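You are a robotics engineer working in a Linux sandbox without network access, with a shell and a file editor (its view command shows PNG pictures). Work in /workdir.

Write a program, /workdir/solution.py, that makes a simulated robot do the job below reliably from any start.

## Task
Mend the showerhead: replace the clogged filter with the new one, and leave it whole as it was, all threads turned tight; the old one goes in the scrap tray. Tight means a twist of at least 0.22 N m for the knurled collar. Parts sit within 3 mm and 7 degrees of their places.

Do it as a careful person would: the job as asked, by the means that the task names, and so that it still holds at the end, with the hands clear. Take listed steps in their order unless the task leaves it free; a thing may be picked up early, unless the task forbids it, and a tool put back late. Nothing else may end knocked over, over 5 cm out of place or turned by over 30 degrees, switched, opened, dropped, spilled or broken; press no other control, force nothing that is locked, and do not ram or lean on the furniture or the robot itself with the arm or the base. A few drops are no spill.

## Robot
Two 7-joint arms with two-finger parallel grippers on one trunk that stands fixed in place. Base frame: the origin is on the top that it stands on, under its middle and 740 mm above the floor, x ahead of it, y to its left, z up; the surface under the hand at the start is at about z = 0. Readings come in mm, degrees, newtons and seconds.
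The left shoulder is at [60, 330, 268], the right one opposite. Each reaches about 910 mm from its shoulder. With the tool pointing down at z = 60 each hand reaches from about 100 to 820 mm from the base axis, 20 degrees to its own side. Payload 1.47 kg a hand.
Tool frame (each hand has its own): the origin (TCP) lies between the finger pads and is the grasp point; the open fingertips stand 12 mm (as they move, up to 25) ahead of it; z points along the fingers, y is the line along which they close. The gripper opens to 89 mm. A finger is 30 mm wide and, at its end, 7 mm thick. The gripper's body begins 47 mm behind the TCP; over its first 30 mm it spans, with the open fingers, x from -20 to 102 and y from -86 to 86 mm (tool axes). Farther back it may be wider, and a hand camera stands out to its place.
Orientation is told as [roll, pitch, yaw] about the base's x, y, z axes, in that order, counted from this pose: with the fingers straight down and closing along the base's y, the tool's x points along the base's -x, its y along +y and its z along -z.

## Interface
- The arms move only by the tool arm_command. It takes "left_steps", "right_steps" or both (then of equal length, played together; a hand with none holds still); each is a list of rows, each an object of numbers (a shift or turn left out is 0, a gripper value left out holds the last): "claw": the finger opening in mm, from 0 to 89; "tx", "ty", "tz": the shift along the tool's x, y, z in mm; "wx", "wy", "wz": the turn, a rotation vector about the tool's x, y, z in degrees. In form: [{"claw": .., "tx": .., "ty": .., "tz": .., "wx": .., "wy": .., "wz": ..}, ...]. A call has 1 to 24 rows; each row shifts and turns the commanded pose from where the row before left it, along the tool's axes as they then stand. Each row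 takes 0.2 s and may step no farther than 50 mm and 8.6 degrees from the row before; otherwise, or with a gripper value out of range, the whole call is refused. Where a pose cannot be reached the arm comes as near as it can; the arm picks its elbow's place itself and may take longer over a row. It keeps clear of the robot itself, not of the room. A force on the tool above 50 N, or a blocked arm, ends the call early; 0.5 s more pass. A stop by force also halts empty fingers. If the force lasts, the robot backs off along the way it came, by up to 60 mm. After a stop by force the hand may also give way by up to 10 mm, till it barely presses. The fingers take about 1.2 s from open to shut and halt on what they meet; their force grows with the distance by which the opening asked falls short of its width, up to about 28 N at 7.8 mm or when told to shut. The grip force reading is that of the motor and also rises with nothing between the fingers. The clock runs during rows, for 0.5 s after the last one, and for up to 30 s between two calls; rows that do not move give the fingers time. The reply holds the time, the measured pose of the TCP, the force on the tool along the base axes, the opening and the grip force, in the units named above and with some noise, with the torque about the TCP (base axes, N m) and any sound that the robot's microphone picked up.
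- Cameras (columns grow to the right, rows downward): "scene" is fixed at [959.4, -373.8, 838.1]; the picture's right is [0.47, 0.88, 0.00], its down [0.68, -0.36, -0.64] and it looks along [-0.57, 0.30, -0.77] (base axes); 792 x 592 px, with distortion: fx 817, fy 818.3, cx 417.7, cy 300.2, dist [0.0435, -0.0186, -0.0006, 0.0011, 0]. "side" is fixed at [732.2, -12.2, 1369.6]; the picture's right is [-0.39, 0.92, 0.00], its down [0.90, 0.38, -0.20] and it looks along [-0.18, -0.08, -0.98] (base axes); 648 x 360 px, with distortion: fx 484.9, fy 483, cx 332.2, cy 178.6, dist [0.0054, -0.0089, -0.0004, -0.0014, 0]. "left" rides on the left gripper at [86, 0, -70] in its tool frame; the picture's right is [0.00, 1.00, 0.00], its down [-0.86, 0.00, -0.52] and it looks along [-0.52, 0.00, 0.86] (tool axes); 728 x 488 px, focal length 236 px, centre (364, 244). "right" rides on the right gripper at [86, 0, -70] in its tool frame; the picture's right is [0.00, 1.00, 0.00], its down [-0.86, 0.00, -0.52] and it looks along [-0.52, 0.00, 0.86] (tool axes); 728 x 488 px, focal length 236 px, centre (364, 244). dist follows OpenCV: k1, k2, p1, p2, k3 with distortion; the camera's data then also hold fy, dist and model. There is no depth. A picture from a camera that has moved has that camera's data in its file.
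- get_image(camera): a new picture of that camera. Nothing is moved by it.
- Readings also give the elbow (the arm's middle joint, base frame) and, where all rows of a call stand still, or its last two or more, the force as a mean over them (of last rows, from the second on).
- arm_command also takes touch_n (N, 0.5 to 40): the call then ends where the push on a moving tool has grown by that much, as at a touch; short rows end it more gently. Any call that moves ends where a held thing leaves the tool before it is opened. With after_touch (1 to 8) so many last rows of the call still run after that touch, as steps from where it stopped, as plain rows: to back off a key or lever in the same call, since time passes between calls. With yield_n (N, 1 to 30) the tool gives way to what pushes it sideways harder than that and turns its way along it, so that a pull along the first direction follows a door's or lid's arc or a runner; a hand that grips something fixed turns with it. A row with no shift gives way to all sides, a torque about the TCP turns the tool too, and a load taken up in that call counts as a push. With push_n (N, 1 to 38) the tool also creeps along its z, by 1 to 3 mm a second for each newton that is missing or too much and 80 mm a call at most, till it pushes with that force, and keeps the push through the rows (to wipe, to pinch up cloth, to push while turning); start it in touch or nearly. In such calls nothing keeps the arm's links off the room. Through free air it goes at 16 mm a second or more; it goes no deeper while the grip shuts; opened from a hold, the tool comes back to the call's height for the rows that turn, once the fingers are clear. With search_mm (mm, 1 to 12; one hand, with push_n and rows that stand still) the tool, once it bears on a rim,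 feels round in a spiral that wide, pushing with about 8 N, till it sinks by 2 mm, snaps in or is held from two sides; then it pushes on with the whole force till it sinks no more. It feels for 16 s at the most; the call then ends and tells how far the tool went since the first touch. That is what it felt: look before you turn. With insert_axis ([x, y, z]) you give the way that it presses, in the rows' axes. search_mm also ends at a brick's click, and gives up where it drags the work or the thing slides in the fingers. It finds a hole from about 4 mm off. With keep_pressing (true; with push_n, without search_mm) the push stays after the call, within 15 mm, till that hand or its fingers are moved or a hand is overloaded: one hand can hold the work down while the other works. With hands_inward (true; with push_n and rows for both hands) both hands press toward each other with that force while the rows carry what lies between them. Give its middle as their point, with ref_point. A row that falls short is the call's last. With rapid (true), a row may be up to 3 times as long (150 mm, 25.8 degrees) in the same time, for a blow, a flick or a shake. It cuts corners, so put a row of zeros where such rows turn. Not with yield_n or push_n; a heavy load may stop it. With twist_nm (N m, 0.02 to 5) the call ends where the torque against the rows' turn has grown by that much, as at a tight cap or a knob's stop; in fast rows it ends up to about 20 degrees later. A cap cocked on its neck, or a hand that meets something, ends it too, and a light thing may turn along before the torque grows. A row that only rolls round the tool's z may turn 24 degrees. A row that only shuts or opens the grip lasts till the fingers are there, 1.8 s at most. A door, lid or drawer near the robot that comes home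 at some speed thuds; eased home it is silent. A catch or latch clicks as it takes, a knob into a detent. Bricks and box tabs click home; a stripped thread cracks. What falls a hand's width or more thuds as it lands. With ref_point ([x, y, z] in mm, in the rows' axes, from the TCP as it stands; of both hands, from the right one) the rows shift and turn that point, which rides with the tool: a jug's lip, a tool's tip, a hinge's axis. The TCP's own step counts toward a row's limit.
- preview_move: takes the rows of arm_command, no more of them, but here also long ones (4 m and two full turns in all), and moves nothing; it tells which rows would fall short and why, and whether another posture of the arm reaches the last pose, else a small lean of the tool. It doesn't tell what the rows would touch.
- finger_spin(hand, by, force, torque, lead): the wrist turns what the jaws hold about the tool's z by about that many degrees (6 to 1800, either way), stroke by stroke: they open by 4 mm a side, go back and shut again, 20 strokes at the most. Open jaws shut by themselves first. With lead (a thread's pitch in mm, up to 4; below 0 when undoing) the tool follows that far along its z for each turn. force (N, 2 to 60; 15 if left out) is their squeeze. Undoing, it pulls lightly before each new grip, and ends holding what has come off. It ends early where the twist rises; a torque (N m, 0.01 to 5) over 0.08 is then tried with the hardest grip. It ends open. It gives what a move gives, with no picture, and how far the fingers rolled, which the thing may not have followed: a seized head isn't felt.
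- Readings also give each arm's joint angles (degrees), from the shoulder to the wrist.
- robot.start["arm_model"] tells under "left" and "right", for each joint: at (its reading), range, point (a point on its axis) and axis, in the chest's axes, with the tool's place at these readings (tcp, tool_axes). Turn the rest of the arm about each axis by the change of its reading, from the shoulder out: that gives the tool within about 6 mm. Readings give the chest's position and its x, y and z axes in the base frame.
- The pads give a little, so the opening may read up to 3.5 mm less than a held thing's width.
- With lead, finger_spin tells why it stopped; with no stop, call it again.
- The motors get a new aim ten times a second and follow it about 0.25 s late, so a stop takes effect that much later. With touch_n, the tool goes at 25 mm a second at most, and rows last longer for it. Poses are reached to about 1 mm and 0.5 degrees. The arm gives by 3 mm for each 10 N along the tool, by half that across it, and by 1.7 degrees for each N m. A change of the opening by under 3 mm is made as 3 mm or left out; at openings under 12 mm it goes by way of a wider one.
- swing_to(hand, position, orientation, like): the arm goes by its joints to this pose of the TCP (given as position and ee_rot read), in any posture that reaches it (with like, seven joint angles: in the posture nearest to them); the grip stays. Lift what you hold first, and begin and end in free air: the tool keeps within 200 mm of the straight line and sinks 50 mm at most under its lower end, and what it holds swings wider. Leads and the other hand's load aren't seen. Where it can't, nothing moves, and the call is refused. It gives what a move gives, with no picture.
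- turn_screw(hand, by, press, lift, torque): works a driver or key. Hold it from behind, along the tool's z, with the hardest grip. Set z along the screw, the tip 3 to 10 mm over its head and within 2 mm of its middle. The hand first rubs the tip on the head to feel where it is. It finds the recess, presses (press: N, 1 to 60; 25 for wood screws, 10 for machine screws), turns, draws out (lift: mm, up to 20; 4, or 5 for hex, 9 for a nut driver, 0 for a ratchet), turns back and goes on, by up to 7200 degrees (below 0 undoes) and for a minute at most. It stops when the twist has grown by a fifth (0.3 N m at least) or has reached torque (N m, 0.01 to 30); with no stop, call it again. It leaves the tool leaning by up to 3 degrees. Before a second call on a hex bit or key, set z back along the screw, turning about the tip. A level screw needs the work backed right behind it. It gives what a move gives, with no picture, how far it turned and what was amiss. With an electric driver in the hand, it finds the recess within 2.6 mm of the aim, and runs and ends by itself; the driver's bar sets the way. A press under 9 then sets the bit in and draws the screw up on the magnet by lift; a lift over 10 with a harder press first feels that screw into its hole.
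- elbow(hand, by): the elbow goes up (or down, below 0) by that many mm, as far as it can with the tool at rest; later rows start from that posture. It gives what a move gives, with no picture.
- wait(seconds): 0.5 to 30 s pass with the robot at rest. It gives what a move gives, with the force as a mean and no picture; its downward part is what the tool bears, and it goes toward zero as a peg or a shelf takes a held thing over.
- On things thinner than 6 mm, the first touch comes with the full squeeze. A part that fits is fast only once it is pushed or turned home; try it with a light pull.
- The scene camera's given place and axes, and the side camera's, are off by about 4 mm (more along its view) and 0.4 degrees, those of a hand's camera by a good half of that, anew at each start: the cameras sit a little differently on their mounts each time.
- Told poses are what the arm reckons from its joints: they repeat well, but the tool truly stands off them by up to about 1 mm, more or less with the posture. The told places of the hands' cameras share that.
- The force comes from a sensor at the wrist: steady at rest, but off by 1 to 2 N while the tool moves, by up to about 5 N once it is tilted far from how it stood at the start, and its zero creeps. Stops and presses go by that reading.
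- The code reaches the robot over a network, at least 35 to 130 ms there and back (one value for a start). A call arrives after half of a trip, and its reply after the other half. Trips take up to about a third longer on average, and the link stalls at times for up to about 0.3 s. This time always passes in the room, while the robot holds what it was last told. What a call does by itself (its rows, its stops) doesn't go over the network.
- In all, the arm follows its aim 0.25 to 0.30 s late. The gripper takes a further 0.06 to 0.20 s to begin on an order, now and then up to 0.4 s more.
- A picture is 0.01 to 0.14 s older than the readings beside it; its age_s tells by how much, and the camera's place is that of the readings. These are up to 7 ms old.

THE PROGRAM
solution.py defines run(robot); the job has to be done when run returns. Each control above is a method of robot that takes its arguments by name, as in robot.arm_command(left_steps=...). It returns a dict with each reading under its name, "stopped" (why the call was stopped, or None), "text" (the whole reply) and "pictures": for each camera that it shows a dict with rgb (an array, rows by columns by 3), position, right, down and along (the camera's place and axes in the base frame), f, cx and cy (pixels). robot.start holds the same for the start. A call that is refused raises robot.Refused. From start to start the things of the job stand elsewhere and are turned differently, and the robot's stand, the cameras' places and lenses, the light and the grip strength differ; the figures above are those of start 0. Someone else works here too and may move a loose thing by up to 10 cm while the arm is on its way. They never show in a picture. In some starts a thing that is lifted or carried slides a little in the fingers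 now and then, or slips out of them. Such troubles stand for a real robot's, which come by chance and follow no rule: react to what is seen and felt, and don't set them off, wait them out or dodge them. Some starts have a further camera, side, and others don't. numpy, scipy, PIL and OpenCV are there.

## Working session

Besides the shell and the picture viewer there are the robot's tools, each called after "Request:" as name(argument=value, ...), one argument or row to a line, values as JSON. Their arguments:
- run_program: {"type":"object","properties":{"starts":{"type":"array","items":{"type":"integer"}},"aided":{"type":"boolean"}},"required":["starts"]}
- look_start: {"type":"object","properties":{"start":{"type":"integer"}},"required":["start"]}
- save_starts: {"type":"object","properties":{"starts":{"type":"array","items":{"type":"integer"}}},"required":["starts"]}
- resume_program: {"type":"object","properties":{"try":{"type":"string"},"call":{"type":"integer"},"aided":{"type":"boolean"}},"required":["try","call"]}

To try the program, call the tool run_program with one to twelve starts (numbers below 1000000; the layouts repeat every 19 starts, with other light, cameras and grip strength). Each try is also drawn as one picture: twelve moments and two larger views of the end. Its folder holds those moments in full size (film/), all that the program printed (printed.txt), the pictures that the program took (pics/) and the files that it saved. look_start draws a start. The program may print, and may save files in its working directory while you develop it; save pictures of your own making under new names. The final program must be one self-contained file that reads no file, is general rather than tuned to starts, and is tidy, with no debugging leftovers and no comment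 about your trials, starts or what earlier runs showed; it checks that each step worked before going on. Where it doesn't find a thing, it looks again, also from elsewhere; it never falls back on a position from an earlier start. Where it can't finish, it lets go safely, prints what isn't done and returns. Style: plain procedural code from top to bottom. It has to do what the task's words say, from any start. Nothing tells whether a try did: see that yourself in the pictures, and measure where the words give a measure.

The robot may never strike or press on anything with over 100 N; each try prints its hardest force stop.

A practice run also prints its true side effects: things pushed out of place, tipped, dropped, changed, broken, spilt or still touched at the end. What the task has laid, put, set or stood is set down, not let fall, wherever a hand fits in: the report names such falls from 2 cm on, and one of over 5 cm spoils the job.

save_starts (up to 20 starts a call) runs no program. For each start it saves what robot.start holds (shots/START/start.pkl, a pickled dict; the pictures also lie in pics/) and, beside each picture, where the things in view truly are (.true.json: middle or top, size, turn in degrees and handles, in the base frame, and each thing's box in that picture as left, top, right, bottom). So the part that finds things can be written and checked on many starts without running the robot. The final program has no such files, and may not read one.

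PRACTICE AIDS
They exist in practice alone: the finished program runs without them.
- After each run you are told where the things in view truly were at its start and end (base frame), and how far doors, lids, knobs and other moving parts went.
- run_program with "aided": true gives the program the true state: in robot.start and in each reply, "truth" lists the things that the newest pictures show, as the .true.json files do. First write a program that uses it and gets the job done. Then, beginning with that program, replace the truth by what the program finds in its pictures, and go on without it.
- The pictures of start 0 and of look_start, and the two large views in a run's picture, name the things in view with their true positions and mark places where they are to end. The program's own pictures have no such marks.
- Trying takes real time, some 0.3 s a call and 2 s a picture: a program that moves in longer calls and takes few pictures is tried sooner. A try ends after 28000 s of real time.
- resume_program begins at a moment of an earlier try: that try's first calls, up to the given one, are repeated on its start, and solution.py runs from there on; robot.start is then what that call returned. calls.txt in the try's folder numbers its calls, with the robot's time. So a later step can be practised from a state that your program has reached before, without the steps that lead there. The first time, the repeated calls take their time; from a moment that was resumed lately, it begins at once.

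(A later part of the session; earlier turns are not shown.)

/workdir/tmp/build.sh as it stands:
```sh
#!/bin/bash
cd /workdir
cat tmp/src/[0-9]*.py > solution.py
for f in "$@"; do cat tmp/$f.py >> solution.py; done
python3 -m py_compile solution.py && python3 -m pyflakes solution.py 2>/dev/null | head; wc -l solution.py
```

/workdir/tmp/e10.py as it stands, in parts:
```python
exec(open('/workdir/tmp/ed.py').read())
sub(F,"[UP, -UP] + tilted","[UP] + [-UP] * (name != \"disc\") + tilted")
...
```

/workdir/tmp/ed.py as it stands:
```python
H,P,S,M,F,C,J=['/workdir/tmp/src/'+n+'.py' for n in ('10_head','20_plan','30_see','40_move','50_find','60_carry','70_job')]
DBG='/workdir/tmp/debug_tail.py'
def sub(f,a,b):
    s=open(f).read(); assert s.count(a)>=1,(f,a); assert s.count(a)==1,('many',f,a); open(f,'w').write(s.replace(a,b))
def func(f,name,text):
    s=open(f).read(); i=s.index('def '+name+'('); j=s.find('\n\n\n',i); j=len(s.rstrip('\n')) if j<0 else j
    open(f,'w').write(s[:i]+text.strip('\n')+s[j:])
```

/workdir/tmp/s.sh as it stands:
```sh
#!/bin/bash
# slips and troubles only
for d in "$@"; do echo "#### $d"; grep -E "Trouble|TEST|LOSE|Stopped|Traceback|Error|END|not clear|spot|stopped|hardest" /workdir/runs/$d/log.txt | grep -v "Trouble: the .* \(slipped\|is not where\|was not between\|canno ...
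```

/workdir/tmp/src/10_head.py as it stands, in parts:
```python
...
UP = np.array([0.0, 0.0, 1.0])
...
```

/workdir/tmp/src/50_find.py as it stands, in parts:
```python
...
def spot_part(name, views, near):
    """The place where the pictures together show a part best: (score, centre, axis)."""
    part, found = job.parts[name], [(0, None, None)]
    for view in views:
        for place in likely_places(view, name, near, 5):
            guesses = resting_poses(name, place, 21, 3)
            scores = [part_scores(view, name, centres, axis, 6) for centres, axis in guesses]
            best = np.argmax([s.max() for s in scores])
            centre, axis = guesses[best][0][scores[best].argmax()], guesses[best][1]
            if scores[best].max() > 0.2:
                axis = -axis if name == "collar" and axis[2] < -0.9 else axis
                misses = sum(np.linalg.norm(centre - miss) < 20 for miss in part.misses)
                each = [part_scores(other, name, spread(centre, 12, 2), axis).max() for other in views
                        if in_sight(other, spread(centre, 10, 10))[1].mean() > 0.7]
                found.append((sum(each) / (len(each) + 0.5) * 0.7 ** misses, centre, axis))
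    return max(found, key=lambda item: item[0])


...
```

Request:
run_program(
  starts=[53,64,65,66,67,68,69,70,71,72,73,74],
  aided=true,
)

```text
start 53: the program ran to its end; ended at 594 s after 318 calls; force stops 0; side effects: none; picture: runs/042_start53/film.png
truly, at the start (base frame, mm): new filter middle [94.0, -16.0, 30.0], turned 52.0 degrees; spray face middle [275.0, -250.0, 96.0], turned -90.0 degrees; knurled collar middle [275.0, -250.0, 79.0], turned -90.0 degrees; scrap tray top [237.0, -547.0, 4.0], turned -103.0 degrees; scrap tray middle [237.0, -547.0, 14.0], turned -103.0 degrees; leaflet middle [573.0, -241.0, 133.0], turned -91.0 degrees; tape measure middle [645.0, -530.0, 33.0], turned -3.0 degrees; small spray bottle trigger middle [695.0, -761.0, 180.0], turned to -0.0 degrees (shut 0.0, open 20.0)
truly, at the end (base frame, mm): spray face middle [276.0, -250.0, 96.0], turned -91.0 degrees; knurled collar middle [275.0, -250.0, 79.0], turned 25.0 degrees; clogged filter middle [238.0, -542.0, 34.0], turned -90.0 degrees; scrap tray top [237.0, -547.0, 4.0], turned -103.0 degrees; leaflet middle [573.0, -241.0, 133.0], turned -91.0 degrees
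truly, parts that move: small spray bottle trigger turns from 0 (shut) to 20 (open) degrees: -0 at the start, -0 to -0 on the way, -0 at the end
The collar is tightened with 0.44 N m.
The new filter is in, the showerhead is whole and tight, and the clogged filter is in the scrap tray.
END [c318 p58 t594] cpu 111

start 64: the program ran to its end; ended at 558 s after 297 calls; force stops 0; side effects: none; picture: runs/042_start64/film.png
truly, at the start (base frame, mm): new filter middle [227.0, -132.0, 30.0], turned -139.0 degrees; spray face middle [500.0, -75.0, 96.0], turned 0.0 degrees; knurled collar middle [500.0, -75.0, 79.0], turned 0.0 degrees; scrap tray top [696.0, -61.0, 4.0], turned 12.0 degrees; leaflet middle [394.0, 130.0, 133.0], turned -1.0 degrees
truly, at the end (base frame, mm): spray face middle [500.0, -75.0, 96.0], turned -1.0 degrees; knurled collar middle [500.0, -75.0, 79.0], turned 110.0 degrees; clogged filter middle [699.0, -62.0, 34.0], turned 0.0 degrees; scrap tray top [696.0, -61.0, 4.0], turned 12.0 degrees; leaflet middle [394.0, 130.0, 133.0], turned -1.0 degrees; tape measure middle [781.0, 295.0, 33.0], turned 87.0 degrees; scrap tray middle [696.0, -61.0, 14.0], turned 12.0 degrees; small spray bottle trigger middle [1011.0, 345.0, 180.0], turned to -0.0 degrees (shut 0.0, open 20.0)
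truly, parts that move: small spray bottle trigger turns from 0 (shut) to 20 (open) degrees: -0 at the start, -0 to -0 on the way, -0 at the end
The collar is tightened with 0.57 N m.
The new filter is in, the showerhead is whole and tight, and the clogged filter is in the scrap tray.
END [c297 p51 t558] cpu 96

start 65: the program ran to its end; ended at 673 s after 360 calls; force stops 0; side effects: none; picture: runs/042_start65/film.png
truly, at the start (base frame, mm): new filter middle [216.0, -322.0, 30.0], turned 167.0 degrees; spray face middle [75.0, -100.0, 96.0], turned 90.0 degrees; knurled collar middle [75.0, -100.0, 79.0], turned 90.0 degrees; scrap tray top [196.0, 97.0, 4.0], turned 86.0 degrees; scrap tray middle [196.0, 97.0, 14.0], turned 86.0 degrees
truly, at the end (base frame, mm): spray face middle [76.0, -100.0, 96.0], turned 130.0 degrees; knurled collar middle [75.0, -100.0, 79.0], turned 142.0 degrees; clogged filter middle [188.0, 93.0, 34.0], turned 90.0 degrees; scrap tray top [196.0, 97.0, 4.0], turned 86.0 degrees; scrap tray middle [196.0, 97.0, 14.0], turned 86.0 degrees
The collar is tightened with 0.60 N m.
The new filter is in, the showerhead is whole and tight, and the clogged filter is in the scrap tray.
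END [c360 p63 t673] cpu 121

start 66: the program ran to its end; ended at 608 s after 319 calls; force stops 0; side effects: none; picture: runs/042_start66/film.png
truly, at the start (base frame, mm): new filter middle [458.0, 262.0, 30.0], turned 102.0 degrees; spray face middle [301.0, 194.0, 96.0], turned -135.0 degrees; knurled collar middle [301.0, 194.0, 79.0], turned -135.0 degrees; scrap tray top [153.0, 94.0, 4.0], turned -165.0 degrees; leaflet middle [468.0, 9.0, 133.0], turned -145.0 degrees; scrap tray middle [153.0, 94.0, 14.0], turned -165.0 degrees
truly, at the end (base frame, mm): spray face middle [300.0, 195.0, 96.0], turned -129.0 degrees; knurled collar middle [301.0, 194.0, 79.0], turned 102.0 degrees; clogged filter middle [155.0, 93.0, 34.0], turned -135.0 degrees; scrap tray top [153.0, 94.0, 4.0], turned -165.0 degrees; leaflet middle [468.0, 9.0, 133.0], turned -145.0 degrees; tape measure middle [364.0, -265.0, 33.0], turned -48.0 degrees; scrap tray middle [153.0, 94.0, 14.0], turned -165.0 degrees
truly, parts that move: small spray bottle trigger turns from 0 (shut) to 20 (open) degrees: -0 at the start, -0 to -0 on the way, -0 at the end
The collar is tightened with 0.51 N m.
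The new filter is in, the showerhead is whole and tight, and the clogged filter is in the scrap tray.
END [c319 p51 t608] cpu 101

start 67: the program ran to its end; ended at 610 s after 324 calls; force stops 0; side effects: none; picture: runs/042_start67/film.png
truly, at the start (base frame, mm): new filter middle [194.0, -194.0, 30.0], turned -49.0 degrees; spray face middle [400.0, -75.0, 96.0], turned 0.0 degrees; knurled collar middle [400.0, -75.0, 79.0], turned 0.0 degrees; scrap tray top [649.0, -135.0, 4.0], turned -5.0 degrees; leaflet middle [347.0, 99.0, 133.0], turned -2.0 degrees; scrap tray middle [649.0, -135.0, 14.0], turned -5.0 degrees
truly, at the end (base frame, mm): spray face middle [400.0, -75.0, 96.0], turned -1.0 degrees; knurled collar middle [400.0, -75.0, 79.0], turned 103.0 degrees; clogged filter middle [648.0, -135.0, 34.0], turned 0.0 degrees; scrap tray top [649.0, -135.0, 4.0], turned -5.0 degrees; scrap tray middle [649.0, -135.0, 14.0], turned -5.0 degrees; leaflet middle [347.0, 99.0, 133.0], turned -2.0 degrees; tape measure middle [681.0, 295.0, 33.0], turned 87.0 degrees; small spray bottle trigger middle [911.0, 345.0, 180.0], turned to -0.0 degrees (shut 0.0, open 20.0)
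truly, parts that move: small spray bottle trigger turns from 0 (shut) to 20 (open) degrees: -0 at the start, -0 to -0 on the way, -0 at the end
The collar is tightened with 0.54 N m.
The new filter is in, the showerhead is whole and tight, and the clogged filter is in the scrap tray.
END [c324 p59 t610] cpu 104

start 68: the program ran to its end; ended at 579 s after 303 calls; force stops 0; side effects: none; picture: runs/042_start68/film.png
truly, at the start (base frame, mm): new filter middle [319.0, 70.0, 30.0], turned -45.0 degrees; spray face middle [225.0, 0.0, 96.0], turned -90.0 degrees; knurled collar middle [225.0, 0.0, 79.0], turned -90.0 degrees; scrap tray top [88.0, -162.0, 4.0], turned -123.0 degrees; leaflet middle [532.0, 22.0, 133.0], turned -84.0 degrees; tape measure middle [595.0, -280.0, 33.0], turned -3.0 degrees; scrap tray middle [88.0, -162.0, 14.0], turned -123.0 degrees
truly, at the end (base frame, mm): spray face middle [225.0, 0.0, 96.0], turned -90.0 degrees; knurled collar middle [225.0, 0.0, 79.0], turned 16.0 degrees; clogged filter middle [98.0, -151.0, 34.0], turned -93.0 degrees; scrap tray top [88.0, -162.0, 4.0], turned -123.0 degrees; leaflet middle [532.0, 22.0, 133.0], turned -84.0 degrees
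truly, parts that move: small spray bottle trigger turns from 0 (shut) to 20 (open) degrees: -0 at the start, -0 to -0 on the way, -0 at the end
The collar is tightened with 0.71 N m.
The new filter is in, the showerhead is whole and tight, and the clogged filter is in the scrap tray.
END [c303 p54 t579] cpu 100

start 69: the program ran to its end; ended at 610 s after 314 calls; force stops 0; side effects: none; picture: runs/042_start69/film.png
truly, at the start (base frame, mm): new filter middle [367.0, 342.0, 30.0], turned -140.0 degrees; spray face middle [301.0, 194.0, 96.0], turned -135.0 degrees; knurled collar middle [301.0, 194.0, 79.0], turned -135.0 degrees; scrap tray top [132.0, 78.0, 4.0], turned -137.0 degrees; leaflet middle [485.0, 61.0, 133.0], turned -140.0 degrees; scrap tray middle [132.0, 78.0, 14.0], turned -137.0 degrees
truly, at the end (base frame, mm): spray face middle [300.0, 195.0, 96.0], turned -140.0 degrees; knurled collar middle [301.0, 194.0, 79.0], turned -19.0 degrees; clogged filter middle [132.0, 81.0, 34.0], turned -135.0 degrees; scrap tray top [132.0, 78.0, 4.0], turned -137.0 degrees; leaflet middle [485.0, 61.0, 133.0], turned -140.0 degrees; scrap tray middle [132.0, 78.0, 14.0], turned -137.0 degrees
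truly, parts that move: small spray bottle trigger turns from 0 (shut) to 20 (open) degrees: -0 at the start, -0 to -0 on the way, -0 at the end
The collar is tightened with 0.47 N m.
The new filter is in, the showerhead is whole and tight, and the clogged filter is in the scrap tray.
END [c314 p55 t610] cpu 106

start 70: the program ran to its end; ended at 718 s after 391 calls; force stops 0; side effects: none; picture: runs/042_start70/film.png
truly, at the start (base frame, mm): new filter middle [167.0, -162.0, 30.0], turned -67.0 degrees; spray face middle [500.0, -75.0, 96.0], turned 0.0 degrees; knurled collar middle [500.0, -75.0, 79.0], turned 0.0 degrees; scrap tray top [751.0, -78.0, 4.0], turned 20.0 degrees; leaflet middle [457.0, 165.0, 133.0], turned 13.0 degrees
truly, at the end (base frame, mm): spray face middle [499.0, -75.0, 96.0], turned 1.0 degrees; knurled collar middle [500.0, -75.0, 79.0], turned 134.0 degrees; clogged filter middle [750.0, -77.0, 34.0], turned 0.0 degrees; scrap tray top [751.0, -78.0, 4.0], turned 20.0 degrees; leaflet middle [457.0, 165.0, 133.0], turned 13.0 degrees; scrap tray middle [751.0, -78.0, 14.0], turned 20.0 degrees
The collar is tightened with 0.72 N m.
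The new filter is in, the showerhead is whole and tight, and the clogged filter is in the scrap tray.
END [c391 p75 t718] cpu 141

start 71: the program ran to its end; ended at 565 s after 293 calls; force stops 0; side effects: none; picture: runs/042_start71/film.png
truly, at the start (base frame, mm): new filter middle [272.0, 133.0, 30.0], turned -155.0 degrees; spray face middle [175.0, 50.0, 96.0], turned -90.0 degrees; knurled collar middle [175.0, 50.0, 79.0], turned -90.0 degrees; scrap tray top [172.0, -130.0, 4.0], turned -58.0 degrees; leaflet middle [492.0, 64.0, 133.0], turned -89.0 degrees; tape measure middle [545.0, -230.0, 33.0], turned -3.0 degrees; scrap tray middle [172.0, -130.0, 14.0], turned -58.0 degrees; small spray bottle trigger middle [596.0, -461.0, 180.0], turned to -0.0 degrees (shut 0.0, open 20.0)
truly, at the end (base frame, mm): spray face middle [175.0, 50.0, 96.0], turned -110.0 degrees; knurled collar middle [175.0, 50.0, 79.0], turned -7.0 degrees; clogged filter middle [173.0, -128.0, 34.0], turned -90.0 degrees; scrap tray top [172.0, -130.0, 4.0], turned -58.0 degrees; leaflet middle [492.0, 64.0, 133.0], turned -89.0 degrees; scrap tray middle [172.0, -130.0, 14.0], turned -58.0 degrees; tape measure middle [545.0, -230.0, 33.0], turned -3.0 degrees
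truly, parts that move: small spray bottle trigger turns from 0 (shut) to 20 (open) degrees: -0 at the start, -0 to -0 on the way, -0 at the end
The collar is tightened with 0.64 N m.
The new filter is in, the showerhead is whole and tight, and the clogged filter is in the scrap tray.
END [c293 p51 t564] cpu 96

start 72: the program ran to its end; ended at 581 s after 301 calls; force stops 0; side effects: none; picture: runs/042_start72/film.png
truly, at the start (base frame, mm): new filter middle [94.0, -16.0, 30.0], turned 52.0 degrees; spray face middle [275.0, -250.0, 96.0], turned -90.0 degrees; knurled collar middle [275.0, -250.0, 79.0], turned -90.0 degrees; scrap tray top [237.0, -547.0, 4.0], turned -103.0 degrees; leaflet middle [573.0, -241.0, 133.0], turned -91.0 degrees; scrap tray middle [237.0, -547.0, 14.0], turned -103.0 degrees
truly, at the end (base frame, mm): spray face middle [275.0, -250.0, 96.0], turned -88.0 degrees; knurled collar middle [275.0, -250.0, 79.0], turned 23.0 degrees; clogged filter middle [236.0, -548.0, 34.0], turned -90.0 degrees; scrap tray top [237.0, -547.0, 4.0], turned -103.0 degrees; leaflet middle [573.0, -241.0, 133.0], turned -91.0 degrees
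The collar is tightened with 0.55 N m.
The new filter is in, the showerhead is whole and tight, and the clogged filter is in the scrap tray.
END [c301 p52 t581] cpu 100

start 73: the program ran to its end; ended at 570 s after 289 calls; force stops 0; side effects: none; picture: runs/042_start73/film.png
truly, at the start (base frame, mm): new filter middle [355.0, -132.0, 30.0], turned -26.0 degrees; spray face middle [550.0, -25.0, 96.0], turned 0.0 degrees; knurled collar middle [550.0, -25.0, 79.0], turned 0.0 degrees; scrap tray top [820.0, 82.0, 4.0], turned 8.0 degrees; leaflet middle [475.0, 190.0, 133.0], turned 17.0 degrees
truly, at the end (base frame, mm): spray face middle [551.0, -25.0, 96.0], turned 0.0 degrees; knurled collar middle [550.0, -25.0, 79.0], turned 107.0 degrees; clogged filter middle [820.0, 76.0, 34.0], turned 20.0 degrees; scrap tray top [820.0, 82.0, 4.0], turned 8.0 degrees; leaflet middle [475.0, 190.0, 133.0], turned 17.0 degrees
truly, parts that move: small spray bottle trigger turns from 0 (shut) to 20 (open) degrees: -0 at the start, -0 to -0 on the way, -0 at the end
The collar is tightened with 0.41 N m.
The new filter is in, the showerhead is whole and tight, and the clogged filter is in the scrap tray.
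END [c289 p51 t570] cpu 94

start 74: the program ran to its end; ended at 566 s after 291 calls; force stops 0; side effects: none; picture: runs/042_start74/film.png
truly, at the start (base frame, mm): new filter middle [26.0, 92.0, 30.0], turned 103.0 degrees; spray face middle [175.0, 150.0, 96.0], turned -90.0 degrees; knurled collar middle [175.0, 150.0, 79.0], turned -90.0 degrees; scrap tray top [143.0, -60.0, 4.0], turned -72.0 degrees; leaflet middle [495.0, 202.0, 133.0], turned -83.0 degrees; tape measure middle [545.0, -130.0, 33.0], turned -3.0 degrees; scrap tray middle [143.0, -60.0, 14.0], turned -72.0 degrees
truly, at the end (base frame, mm): spray face middle [175.0, 150.0, 96.0], turned -89.0 degrees; knurled collar middle [175.0, 150.0, 79.0], turned -37.0 degrees; clogged filter middle [149.0, -58.0, 34.0], turned -90.0 degrees; scrap tray top [143.0, -60.0, 4.0], turned -72.0 degrees; scrap tray middle [143.0, -60.0, 14.0], turned -72.0 degrees; leaflet middle [495.0, 202.0, 133.0], turned -83.0 degrees; tape measure middle [545.0, -130.0, 33.0], turned -3.0 degrees
truly, parts that move: small spray bottle trigger turns from 0 (shut) to 20 (open) degrees: -0 at the start, -0 to -0 on the way, -0 at the end
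The collar is tightened with 0.56 N m.
The new filter is in, the showerhead is whole and tight, and the clogged filter is in the scrap tray.
END [c291 p51 t566] cpu 89
```

```bash
cd /workdir; tmp/s.sh $(ls runs | grep ^042) | grep -v "^END\|^spot \[c1[0-9]\]" | cut -c1-140; grep -h "slipped" runs/042*/log.txt | grep LOSE | cut -c1-150; echo; grep "ROUTE" runs/042*/log.txt | sed 's/runs.042_//; s/.log.txt: *ROUTE not clear?//; s/\.0\([],]\)/\1/g; s/, /,/g; s/ p[0-9]* t[0-9]*\]/]/' | awk '{print}' | grep -v "blocked 0" | cut -c1-230 | head -30; grep -c ROUTE runs/042*/log.txt | tr '\n' ' '
```

```text
#### 042_start53
Trouble: the new filter lies otherwise than was thought.
ROUTE not clear? [c156] right None low 80 blocked 0 max 5.0 [[110,-15,105,0,55,350],[187,62,176,0,0,300],[95,-17,106,0,-15,170]]
ROUTE not clear? [c168] right new filter low 74 blocked 0 max 5.2 [[95,-16,141,-0,-15,170],[164,-129,195,-0,-15,170],[233,-243,195
LOSE [c206] face absent [0.16,0.16] [370.8,-177.5,15.3] TRUE [342,-103,15] tilt 0
LOSE [c212] face absent [0.14,0.22] [274.8,-250,96.2] TRUE [342,-103,15] tilt 0
spot [c216] face 0.59 ([340,-104,15.2],[-0,-0,-1])
#### 042_start64
ROUTE not clear? [c1] left None low 283 blocked 0 max 9.9 [[378,102,295,0,0,-0],[386,-53,450,0,0,45],[360,30,450,0,0,164],[360,30,
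Trouble: the new filter lies otherwise than was thought.
#### 042_start65
Trouble: the scrap tray has been moved.
Trouble: the new filter lies otherwise than was thought.
LOSE [c248] face slipped  [] [244.4,-194.8,221.2] TRUE [244,-196,15] tilt 0
spot [c252] face 0.52 ([260,-179,15.2],[-0,-0,-1])
#### 042_start66
Trouble: the new filter lies otherwise than was thought.
#### 042_start67
ROUTE not clear? [c4] right None low 284 blocked 0 max 6.6 [[470,-435,296,0,0,0],[440,-308,340,0,0,82],[410,-180,340,0,0,164]]
Trouble: the new filter lies otherwise than was thought.
LOSE [c187] disc was not between the jaws [] [256.2,-74.9,4.6] TRUE [199,-49,5] tilt 0
LOSE [c193] disc absent [0.08,0.21] [400,-75,101.5] TRUE [199,-49,5] tilt 0
spot [c197] disc 0.38 ([219,-65,18],[-0.71,0.71,0])
#### 042_start68
Trouble: the old filter has slid in the fingers.
Trouble: the new filter lies otherwise than was thought.
#### 042_start69
LOSE [c98] face slipped  [] [229.1,290.3,90.7] TRUE [300,193,96] tilt 0
ROUTE not clear? [c100] right None low 93 blocked 0 max 7.3 [[229,290,110,-0,-0,-130],[265,242,153,-0,-0,-135],[301,194,153,0,0,-1
LOSE [c103] face absent [0.16,0.2] [300.7,194.1,96.2] TRUE [214,302,15] tilt 0
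spot [c107] face 0.6 ([213,301,15.2],[0,0,1])
Trouble: the new filter lies otherwise than was thought.
#### 042_start70
Trouble: the new filter lies otherwise than was thought.
LOSE [c164] new filter slipped  [] [165.1,-163.1,82.9] TRUE [167,-162,30] tilt 0
spot [c168] new filter 0.56 ([164,-161,30],[0,0,1])
LOSE [c193] new filter slipped  [] [162.9,-159.7,86] TRUE [166,-159,30] tilt 0
spot [c197] new filter 0.54 ([177,-166,30],[0,0,1])
LOSE [c277] face was not between the jaws [] [594.6,-2.2,15.2] TRUE [554,52,15] tilt 0
LOSE [c283] face absent [0.15,0.23] [498.4,-74.6,96.2] TRUE [554,52,15] tilt 0
spot [c287] face 0.55 ([555,47,15.2],[0,0,1])
#### 042_start71
ROUTE not clear? [c2] left None low 354 blocked 1 max 3.5 [[362,289,366,0,-0,0],[336,184,490,0,-0,87],[310,80,420,0,0,174]]
Trouble: the new filter lies otherwise than was thought.
#### 042_start72
Trouble: the new filter lies otherwise than was thought.
ROUTE not clear? [c151] right None low 81 blocked 0 max 5.0 [[108,-14,107,-0,-40,170],[143,-88,137,-0,-0,153],[95,-16,106,0,-15,17
ROUTE not clear? [c163] right new filter low 75 blocked 0 max 5.2 [[95,-15,142,-0,-15,170],[164,-128,195,-0,-15,170],[233,-242,195
#### 042_start73
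Trouble: the new filter lies otherwise than was thought.
#### 042_start74
Trouble: the new filter lies otherwise than was thought.
   LOSE [c248 p43 t457] face slipped out of the fingers [] [244.4, -194.8, 221.2] TRUE [244.0, -196.0, 15.0] tilt 0 yaw 89.0
   LOSE [c98 p16 t221] face slipped out of the fingers [] [229.1, 290.3, 90.7] TRUE [300.0, 193.0, 96.0] tilt 0 yaw -135.0
   LOSE [c164 p29 t320] new filter slipped out of the fingers [] [165.1, -163.1, 82.9] TRUE [167.0, -162.0, 30.0] tilt 0 yaw -67.0
   LOSE [c193 p36 t368] new filter slipped out of the fingers [] [162.9, -159.7, 86.0] TRUE [166.0, -159.0, 30.0] tilt 0 yaw -72.0

start71 [c2] left None low 354 blocked 1 max 3.5 [[362,289,366,0,-0,0],[336,184,490,0,-0,87],[310,80,420,0,0,174]]
runs/042_start53/log.txt:2 runs/042_start64/log.txt:1 runs/042_start65/log.txt:0 runs/042_start66/log.txt:0 runs/042_start67/log.txt:1 runs/042_start68/log.txt:0 runs/042_start69/log.txt:1 runs/042_start70/log.txt:0 runs/042_start71/log.txt:1 runs/042_start72/log.txt:2 runs/042_start73/log.txt:0 runs/042_start74/log.txt:0 
```

```bash
cd /workdir; python3 - <<'E'
exec(open('/workdir/tmp/ed.py').read())
sub(F,'''axis = -axis if name == "collar" and axis[2] < -0.9 else axis''','''axis = UP if axis[2] < -0.9 else axis''')
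sub(F,'''    """The place where the pictures together show a part best: (score, centre, axis)."""''','''    """The place where the pictures together show a part best: (score, centre, axis).

    From afar it does not show which end of a standing part is up, so it is taken to be the right way up.
    """''')
E
grep -h "^   hand" runs/042*/log.txt | tr '\n' ';'; tmp/build.sh debug_tail
```

```text
   hand right [140. 260.] [80.0, 320.0];   hand right [150. 270.] [90.0, 330.0];   hand left [ 70. 160.] [10.0, 220.0];   hand right [190. 310.] [130.0, 370.0];   hand right [160. 280.] [100.0, 340.0];   hand left [ 60. 180.] [0.0, 240.0];   hand right [190. 310.] [130.0, 370.0];   hand right [150. 270.] [90.0, 330.0];   hand right [190. 310.] [130.0, 370.0];   hand right [140. 260.] [80.0, 320.0];   hand right [150. 270.] [90.0, 330.0];   hand right [110. 230.] [110.0, 230.0];1805 solution.py
```

Request:
run_program(
  starts=[75,76,77,78,79,80,81,82,83,84,85,86],
  aided=true,
)

```text
start 75: the program ran to its end; ended at 572 s after 293 calls; force stops 0; side effects: none; picture: runs/043_start75/film.png
truly, at the start (base frame, mm): new filter middle [366.0, -291.0, 30.0], turned 143.0 degrees; spray face middle [400.0, -75.0, 96.0], turned 0.0 degrees; knurled collar middle [400.0, -75.0, 79.0], turned 0.0 degrees; scrap tray top [697.0, 47.0, 4.0], turned -12.0 degrees; leaflet middle [376.0, 107.0, 133.0], turned 0.0 degrees
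truly, at the end (base frame, mm): spray face middle [401.0, -75.0, 96.0], turned 0.0 degrees; knurled collar middle [400.0, -75.0, 79.0], turned 103.0 degrees; clogged filter middle [698.0, 51.0, 34.0], turned 0.0 degrees; scrap tray top [697.0, 47.0, 4.0], turned -12.0 degrees; tape measure middle [681.0, 295.0, 33.0], turned 87.0 degrees; small spray bottle trigger middle [911.0, 345.0, 180.0], turned to -0.0 degrees (shut 0.0, open 20.0); leaflet middle [376.0, 107.0, 133.0], turned 0.0 degrees; scrap tray middle [697.0, 47.0, 14.0], turned -12.0 degrees; small spray bottle middle [940.0, 335.0, 112.0], turned -20.0 degrees
truly, parts that move: small spray bottle trigger turns from 0 (shut) to 20 (open) degrees: -0 at the start, -0 to -0 on the way, -0 at the end
The collar is tightened with 0.51 N m.
The new filter is in, the showerhead is whole and tight, and the clogged filter is in the scrap tray.
END [c293 p50 t572] cpu 81

start 76: the program ran to its end; ended at 574 s after 303 calls; force stops 0; side effects: none; picture: runs/043_start76/film.png
truly, at the start (base frame, mm): new filter middle [269.0, -78.0, 30.0], turned 75.0 degrees; spray face middle [400.0, -75.0, 96.0], turned 0.0 degrees; knurled collar middle [400.0, -75.0, 79.0], turned 0.0 degrees; scrap tray top [696.0, -2.0, 4.0], turned -7.0 degrees; leaflet middle [284.0, 122.0, 133.0], turned 6.0 degrees
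truly, at the end (base frame, mm): spray face middle [401.0, -75.0, 96.0], turned -1.0 degrees; knurled collar middle [400.0, -75.0, 79.0], turned 105.0 degrees; clogged filter middle [696.0, -1.0, 34.0], turned 0.0 degrees; scrap tray top [696.0, -2.0, 4.0], turned -7.0 degrees; scrap tray middle [696.0, -2.0, 14.0], turned -7.0 degrees; tape measure middle [681.0, 295.0, 33.0], turned 87.0 degrees; leaflet middle [284.0, 122.0, 133.0], turned 6.0 degrees
The collar is tightened with 0.50 N m.
The new filter is in, the showerhead is whole and tight, and the clogged filter is in the scrap tray.
END [c303 p52 t574] cpu 91

start 77: the program ran to its end; ended at 700 s after 382 calls; force stops 0; side effects: none; picture: runs/043_start77/film.png
truly, at the start (base frame, mm): new filter middle [209.0, -17.0, 30.0], turned 151.0 degrees; spray face middle [275.0, -250.0, 96.0], turned -90.0 degrees; knurled collar middle [275.0, -250.0, 79.0], turned -90.0 degrees; scrap tray top [257.0, -485.0, 4.0], turned -116.0 degrees; scrap tray middle [257.0, -485.0, 14.0], turned -116.0 degrees; leaflet middle [527.0, -234.0, 133.0], turned -87.0 degrees; tape measure middle [645.0, -530.0, 33.0], turned -3.0 degrees; small spray bottle trigger middle [695.0, -761.0, 180.0], turned to -0.0 degrees (shut 0.0, open 20.0); small spray bottle middle [685.0, -790.0, 112.0], turned -110.0 degrees
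truly, at the end (base frame, mm): spray face middle [275.0, -251.0, 96.0], turned -90.0 degrees; knurled collar middle [275.0, -250.0, 79.0], turned 22.0 degrees; clogged filter middle [264.0, -470.0, 34.0], turned -71.0 degrees; scrap tray top [257.0, -485.0, 4.0], turned -116.0 degrees; leaflet middle [527.0, -234.0, 133.0], turned -87.0 degrees
truly, parts that move: small spray bottle trigger turns from 0 (shut) to 20 (open) degrees: -0 at the start, -0 to -0 on the way, -0 at the end
The collar is tightened with 0.46 N m.
The new filter is in, the showerhead is whole and tight, and the clogged filter is in the scrap tray.
END [c382 p72 t700] cpu 139

start 78: the program ran to its end; ended at 563 s after 295 calls; force stops 0; side effects: none; picture: runs/043_start78/film.png
truly, at the start (base frame, mm): new filter middle [378.0, -42.0, 30.0], turned 43.0 degrees; spray face middle [500.0, -75.0, 96.0], turned 0.0 degrees; knurled collar middle [500.0, -75.0, 79.0], turned 0.0 degrees; scrap tray top [705.0, -99.0, 4.0], turned 22.0 degrees; leaflet middle [508.0, 167.0, 133.0], turned 7.0 degrees
truly, at the end (base frame, mm): spray face middle [501.0, -75.0, 96.0], turned -5.0 degrees; knurled collar middle [500.0, -75.0, 79.0], turned 108.0 degrees; clogged filter middle [707.0, -100.0, 34.0], turned 0.0 degrees; scrap tray top [705.0, -99.0, 4.0], turned 22.0 degrees; leaflet middle [508.0, 167.0, 133.0], turned 7.0 degrees; scrap tray middle [705.0, -99.0, 14.0], turned 22.0 degrees
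The collar is tightened with 0.63 N m.
The new filter is in, the showerhead is whole and tight, and the clogged filter is in the scrap tray.
END [c295 p50 t563] cpu 80

start 79: the program ran to its end; ended at 609 s after 324 calls; force stops 0; side effects: none; picture: runs/043_start79/film.png
truly, at the start (base frame, mm): new filter middle [134.0, -16.0, 30.0], turned 70.0 degrees; spray face middle [225.0, 100.0, 96.0], turned -90.0 degrees; knurled collar middle [225.0, 100.0, 79.0], turned -90.0 degrees; scrap tray top [191.0, -160.0, 4.0], turned -115.0 degrees; leaflet middle [507.0, 205.0, 133.0], turned -97.0 degrees; tape measure middle [595.0, -180.0, 33.0], turned -3.0 degrees; scrap tray middle [191.0, -160.0, 14.0], turned -115.0 degrees
truly, at the end (base frame, mm): spray face middle [226.0, 100.0, 96.0], turned -91.0 degrees; knurled collar middle [225.0, 100.0, 79.0], turned 13.0 degrees; clogged filter middle [193.0, -159.0, 34.0], turned -90.0 degrees; scrap tray top [191.0, -160.0, 4.0], turned -115.0 degrees; leaflet middle [507.0, 205.0, 133.0], turned -97.0 degrees; scrap tray middle [191.0, -160.0, 14.0], turned -115.0 degrees; tape measure middle [595.0, -180.0, 33.0], turned -3.0 degrees
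The collar is tightened with 0.60 N m.
The new filter is in, the showerhead is whole and tight, and the clogged filter is in the scrap tray.
END [c324 p58 t609] cpu 99

start 80: the program ran to its end; ended at 563 s after 293 calls; force stops 0; side effects: none; picture: runs/043_start80/film.png
truly, at the start (base frame, mm): new filter middle [191.0, 242.0, 30.0], turned -161.0 degrees; spray face middle [225.0, 50.0, 96.0], turned -90.0 degrees; knurled collar middle [225.0, 50.0, 79.0], turned -90.0 degrees; scrap tray top [156.0, -106.0, 4.0], turned -72.0 degrees; leaflet middle [488.0, 50.0, 133.0], turned -86.0 degrees; tape measure middle [595.0, -230.0, 33.0], turned -3.0 degrees
truly, at the end (base frame, mm): spray face middle [225.0, 50.0, 96.0], turned -90.0 degrees; knurled collar middle [225.0, 50.0, 79.0], turned 22.0 degrees; clogged filter middle [156.0, -107.0, 34.0], turned -90.0 degrees; scrap tray top [156.0, -106.0, 4.0], turned -72.0 degrees; leaflet middle [488.0, 50.0, 133.0], turned -86.0 degrees; tape measure middle [595.0, -230.0, 33.0], turned -3.0 degrees; small spray bottle middle [635.0, -490.0, 112.0], turned -110.0 degrees
truly, parts that move: small spray bottle trigger turns from 0 (shut) to 20 (open) degrees: -0 at the start, -0 to -0 on the way, -0 at the end
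The collar is tightened with 0.47 N m.
The new filter is in, the showerhead is whole and tight, and the clogged filter is in the scrap tray.
END [c293 p50 t563] cpu 82

start 81: the program ran to its end; ended at 533 s after 285 calls; force stops 0; side effects: none; picture: runs/043_start81/film.png
truly, at the start (base frame, mm): new filter middle [147.0, 178.0, 30.0], turned -47.0 degrees; spray face middle [225.0, -100.0, 96.0], turned -90.0 degrees; knurled collar middle [225.0, -100.0, 79.0], turned -90.0 degrees; scrap tray top [254.0, -310.0, 4.0], turned -88.0 degrees; leaflet middle [548.0, -103.0, 133.0], turned -82.0 degrees; tape measure middle [595.0, -380.0, 33.0], turned -3.0 degrees; scrap tray middle [254.0, -310.0, 14.0], turned -88.0 degrees; small spray bottle middle [635.0, -640.0, 112.0], turned -110.0 degrees
truly, at the end (base frame, mm): spray face middle [225.0, -101.0, 96.0], turned -90.0 degrees; knurled collar middle [225.0, -100.0, 79.0], turned 24.0 degrees; clogged filter middle [259.0, -315.0, 34.0], turned -50.0 degrees; scrap tray top [254.0, -310.0, 4.0], turned -88.0 degrees; leaflet middle [548.0, -103.0, 133.0], turned -82.0 degrees; tape measure middle [595.0, -380.0, 33.0], turned -3.0 degrees
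The collar is tightened with 0.43 N m.
The new filter is in, the showerhead is whole and tight, and the clogged filter is in the scrap tray.
END [c285 p50 t533] cpu 77

start 82: the program ran to its end; ended at 645 s after 343 calls; force stops 0; side effects: none; picture: runs/043_start82/film.png
truly, at the start (base frame, mm): new filter middle [221.0, 326.0, 30.0], turned -173.0 degrees; spray face middle [175.0, 0.0, 96.0], turned -90.0 degrees; knurled collar middle [175.0, 0.0, 79.0], turned -90.0 degrees; scrap tray top [91.0, -195.0, 4.0], turned -107.0 degrees; leaflet middle [463.0, 129.0, 133.0], turned -75.0 degrees; tape measure middle [545.0, -280.0, 33.0], turned -3.0 degrees; scrap tray middle [91.0, -195.0, 14.0], turned -107.0 degrees
truly, at the end (base frame, mm): spray face middle [175.0, 0.0, 96.0], turned -90.0 degrees; knurled collar middle [175.0, 0.0, 79.0], turned 21.0 degrees; clogged filter middle [94.0, -192.0, 34.0], turned -6.0 degrees; scrap tray top [91.0, -195.0, 4.0], turned -107.0 degrees; leaflet middle [463.0, 129.0, 133.0], turned -75.0 degrees; tape measure middle [545.0, -280.0, 33.0], turned -3.0 degrees
The collar is tightened with 0.45 N m.
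The new filter is in, the showerhead is whole and tight, and the clogged filter is in the scrap tray.
END [c343 p60 t645] cpu 120

start 83: the program ran to its end; ended at 541 s after 292 calls; force stops 0; side effects: none; picture: runs/043_start83/film.png
truly, at the start (base frame, mm): new filter middle [227.0, -132.0, 30.0], turned -139.0 degrees; spray face middle [500.0, -75.0, 96.0], turned 0.0 degrees; knurled collar middle [500.0, -75.0, 79.0], turned 0.0 degrees; scrap tray top [696.0, -61.0, 4.0], turned 12.0 degrees; leaflet middle [394.0, 130.0, 133.0], turned -1.0 degrees
truly, at the end (base frame, mm): spray face middle [501.0, -75.0, 96.0], turned -6.0 degrees; knurled collar middle [500.0, -75.0, 79.0], turned 110.0 degrees; clogged filter middle [696.0, -53.0, 34.0], turned 0.0 degrees; scrap tray top [696.0, -61.0, 4.0], turned 12.0 degrees; scrap tray middle [696.0, -61.0, 14.0], turned 12.0 degrees; leaflet middle [394.0, 130.0, 133.0], turned -1.0 degrees; tape measure middle [781.0, 295.0, 33.0], turned 87.0 degrees
The collar is tightened with 0.49 N m.
The new filter is in, the showerhead is whole and tight, and the clogged filter is in the scrap tray.
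END [c292 p50 t541] cpu 80

start 84: the program ran to its end; ended at 588 s after 310 calls; force stops 0; side effects: none; picture: runs/043_start84/film.png
truly, at the start (base frame, mm): new filter middle [216.0, -322.0, 30.0], turned 167.0 degrees; spray face middle [75.0, -100.0, 96.0], turned 90.0 degrees; knurled collar middle [75.0, -100.0, 79.0], turned 90.0 degrees; scrap tray top [196.0, 97.0, 4.0], turned 86.0 degrees; scrap tray middle [196.0, 97.0, 14.0], turned 86.0 degrees
truly, at the end (base frame, mm): spray face middle [75.0, -100.0, 96.0], turned 86.0 degrees; knurled collar middle [75.0, -100.0, 79.0], turned 143.0 degrees; clogged filter middle [198.0, 97.0, 34.0], turned 90.0 degrees; scrap tray top [196.0, 97.0, 4.0], turned 86.0 degrees; leaflet middle [-218.0, -222.0, 133.0], turned 71.0 degrees; scrap tray middle [196.0, 97.0, 14.0], turned 86.0 degrees; tape measure middle [-295.0, 180.0, 33.0], turned 177.0 degrees
The collar is tightened with 0.63 N m.
The new filter is in, the showerhead is whole and tight, and the clogged filter is in the scrap tray.
END [c310 p51 t588] cpu 88

start 85: the program ran to its end; ended at 579 s after 312 calls; force stops 0; side effects: none; picture: runs/043_start85/film.png
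truly, at the start (base frame, mm): new filter middle [458.0, 262.0, 30.0], turned 102.0 degrees; spray face middle [301.0, 194.0, 96.0], turned -135.0 degrees; knurled collar middle [301.0, 194.0, 79.0], turned -135.0 degrees; scrap tray top [153.0, 94.0, 4.0], turned -165.0 degrees; leaflet middle [468.0, 9.0, 133.0], turned -145.0 degrees; tape measure middle [364.0, -265.0, 33.0], turned -48.0 degrees
truly, at the end (base frame, mm): spray face middle [300.0, 194.0, 96.0], turned -138.0 degrees; knurled collar middle [301.0, 194.0, 79.0], turned -21.0 degrees; clogged filter middle [154.0, 93.0, 34.0], turned -135.0 degrees; scrap tray top [153.0, 94.0, 4.0], turned -165.0 degrees; leaflet middle [468.0, 9.0, 133.0], turned -145.0 degrees; scrap tray middle [153.0, 94.0, 14.0], turned -165.0 degrees
truly, parts that move: small spray bottle trigger turns from 0 (shut) to 20 (open) degrees: -0 at the start, -0 to -0 on the way, -0 at the end
The collar is tightened with 0.49 N m.
The new filter is in, the showerhead is whole and tight, and the clogged filter is in the scrap tray.
END [c312 p52 t579] cpu 92

start 86: the program ran to its end; ended at 550 s after 285 calls; force stops 0; side effects: none; picture: runs/043_start86/film.png
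truly, at the start (base frame, mm): new filter middle [194.0, -194.0, 30.0], turned -49.0 degrees; spray face middle [400.0, -75.0, 96.0], turned 0.0 degrees; knurled collar middle [400.0, -75.0, 79.0], turned 0.0 degrees; scrap tray top [649.0, -135.0, 4.0], turned -5.0 degrees; leaflet middle [347.0, 99.0, 133.0], turned -2.0 degrees
truly, at the end (base frame, mm): spray face middle [401.0, -75.0, 96.0], turned 0.0 degrees; knurled collar middle [400.0, -75.0, 79.0], turned 105.0 degrees; clogged filter middle [646.0, -133.0, 34.0], turned 0.0 degrees; scrap tray top [649.0, -135.0, 4.0], turned -5.0 degrees; scrap tray middle [649.0, -135.0, 14.0], turned -5.0 degrees; leaflet middle [347.0, 99.0, 133.0], turned -2.0 degrees; tape measure middle [681.0, 295.0, 33.0], turned 87.0 degrees
The collar is tightened with 0.51 N m.
The new filter is in, the showerhead is whole and tight, and the clogged filter is in the scrap tray.
END [c285 p50 t550] cpu 82
```

```bash
cd /workdir; tmp/s.sh $(ls runs | grep ^043) | grep -v "^END\|^spot \[c1[0-9]\]\|ROUTE.*blocked 0" | cut -c1-130; grep -h "^   hand" runs/043*/log.txt | cut -c9-28 | tr '\n' ';'; echo; grep -h "Trouble" runs/043*/log.txt | sort | uniq -c
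```

```text
#### 043_start75
#### 043_start76
#### 043_start77
LOSE [c150] new filter absent [0.19,0.28] [201,-16,30] TRUE [173,-52,30] tilt 0
spot [c159] new filter 0.59 ([176,-51,30],[0,0,1])
LOSE [c183] new filter slipped  [] [252.6,-210.6,158] TRUE [173,-52,30] tilt 0
LOSE [c188] new filter absent [0.15,0.28] [274.8,-249.7,74] TRUE [247,-73,17] tilt 91
spot [c192] new filter 0.56 ([243,-75,17.5],[-0.38,0.92,0])
#### 043_start78
#### 043_start79
ROUTE not clear? [c2] left None low 342 blocked 1 max 3.9 [[401,308,354,0,0,-0],[406,244,490,0,0,98],[410,180,420,0,0,196]]
Trouble: the left arm was held up: stopped in row 1 (right hand): the held thing left the tool; the commanded pose is now the meas
LOSE [c230] collar slipped  [] [296.4,220.6,85.6] TRUE [296,220,10] tilt 0
LOSE [c238] collar absent [0.31,0.4] [225,99.9,85] TRUE [262,219,10] tilt 0
spot [c242] collar 0.68 ([267,217,10.2],[0,0,1])
#### 043_start80
ROUTE not clear? [c2] left None low 302 blocked 2 max 3.6 [[393,323,314,0,0,0],[351,226,450,0,0,95],[310,130,420,0,0,189]]
#### 043_start81
#### 043_start82
LOSE [c143] old filter slipped  [] [135.4,-87,157.8] TRUE [175,0,74] tilt 0
LOSE [c148] old filter absent [0.13,0.51] [175.3,-0.8,74] TRUE [137,-86,30] tilt 0
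spot [c152] old filter 0.61 ([136,-84,30],[0,0,1])
#### 043_start83
#### 043_start84
#### 043_start85
#### 043_start86
right [160. 280.] [1;right [160. 280.] [1;left [ 60. 180.] [40;right [150. 270.] [9;right [190. 310.] [1;left [ 60. 180.] [0.;left [ 50. 170.] [-1;left [ 50. 170.] [-1;right [150. 270.] [9;left [ 70. 160.] [10;right [190. 310.] [1;right [160. 280.] [1;
      1 Trouble: the collar slipped out of the fingers.
      1 Trouble: the left arm was held up: stopped in row 1 (right hand): the held thing left the tool; the commanded pose is now the measured one.
      1 Trouble: the new filter is not where it was expected.
      1 Trouble: the new filter slipped out of the fingers.
      1 Trouble: the old filter slipped out of the fingers.
```

```bash
cd /workdir; tmp/build.sh; awk 'length>120' solution.py | wc -l; grep -n -i "truth\|open(\|pickle\|debug\|TODO\|start 0\|trial" solution.py; grep -n "print(" solution.py; md5sum solution.py; cp solution.py tmp/final_candidate.py
```

```text
1706 solution.py
0
1600:    print(f"The collar is tightened with {twist:.2f} N m.")
1660:            print(f"Trouble: {trouble}.")
1700:        print(f"Stopped: {reason}. Not done: {'; '.join(step[0] for step in steps)}.")
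1704:        print(f"The hands are not clear: {reason}.")
1706:        print("The new filter is in, the showerhead is whole and tight, and the clogged filter is in the scrap tray.")
ca1a7bee176b6720c635fe1b58680f84  solution.py
```

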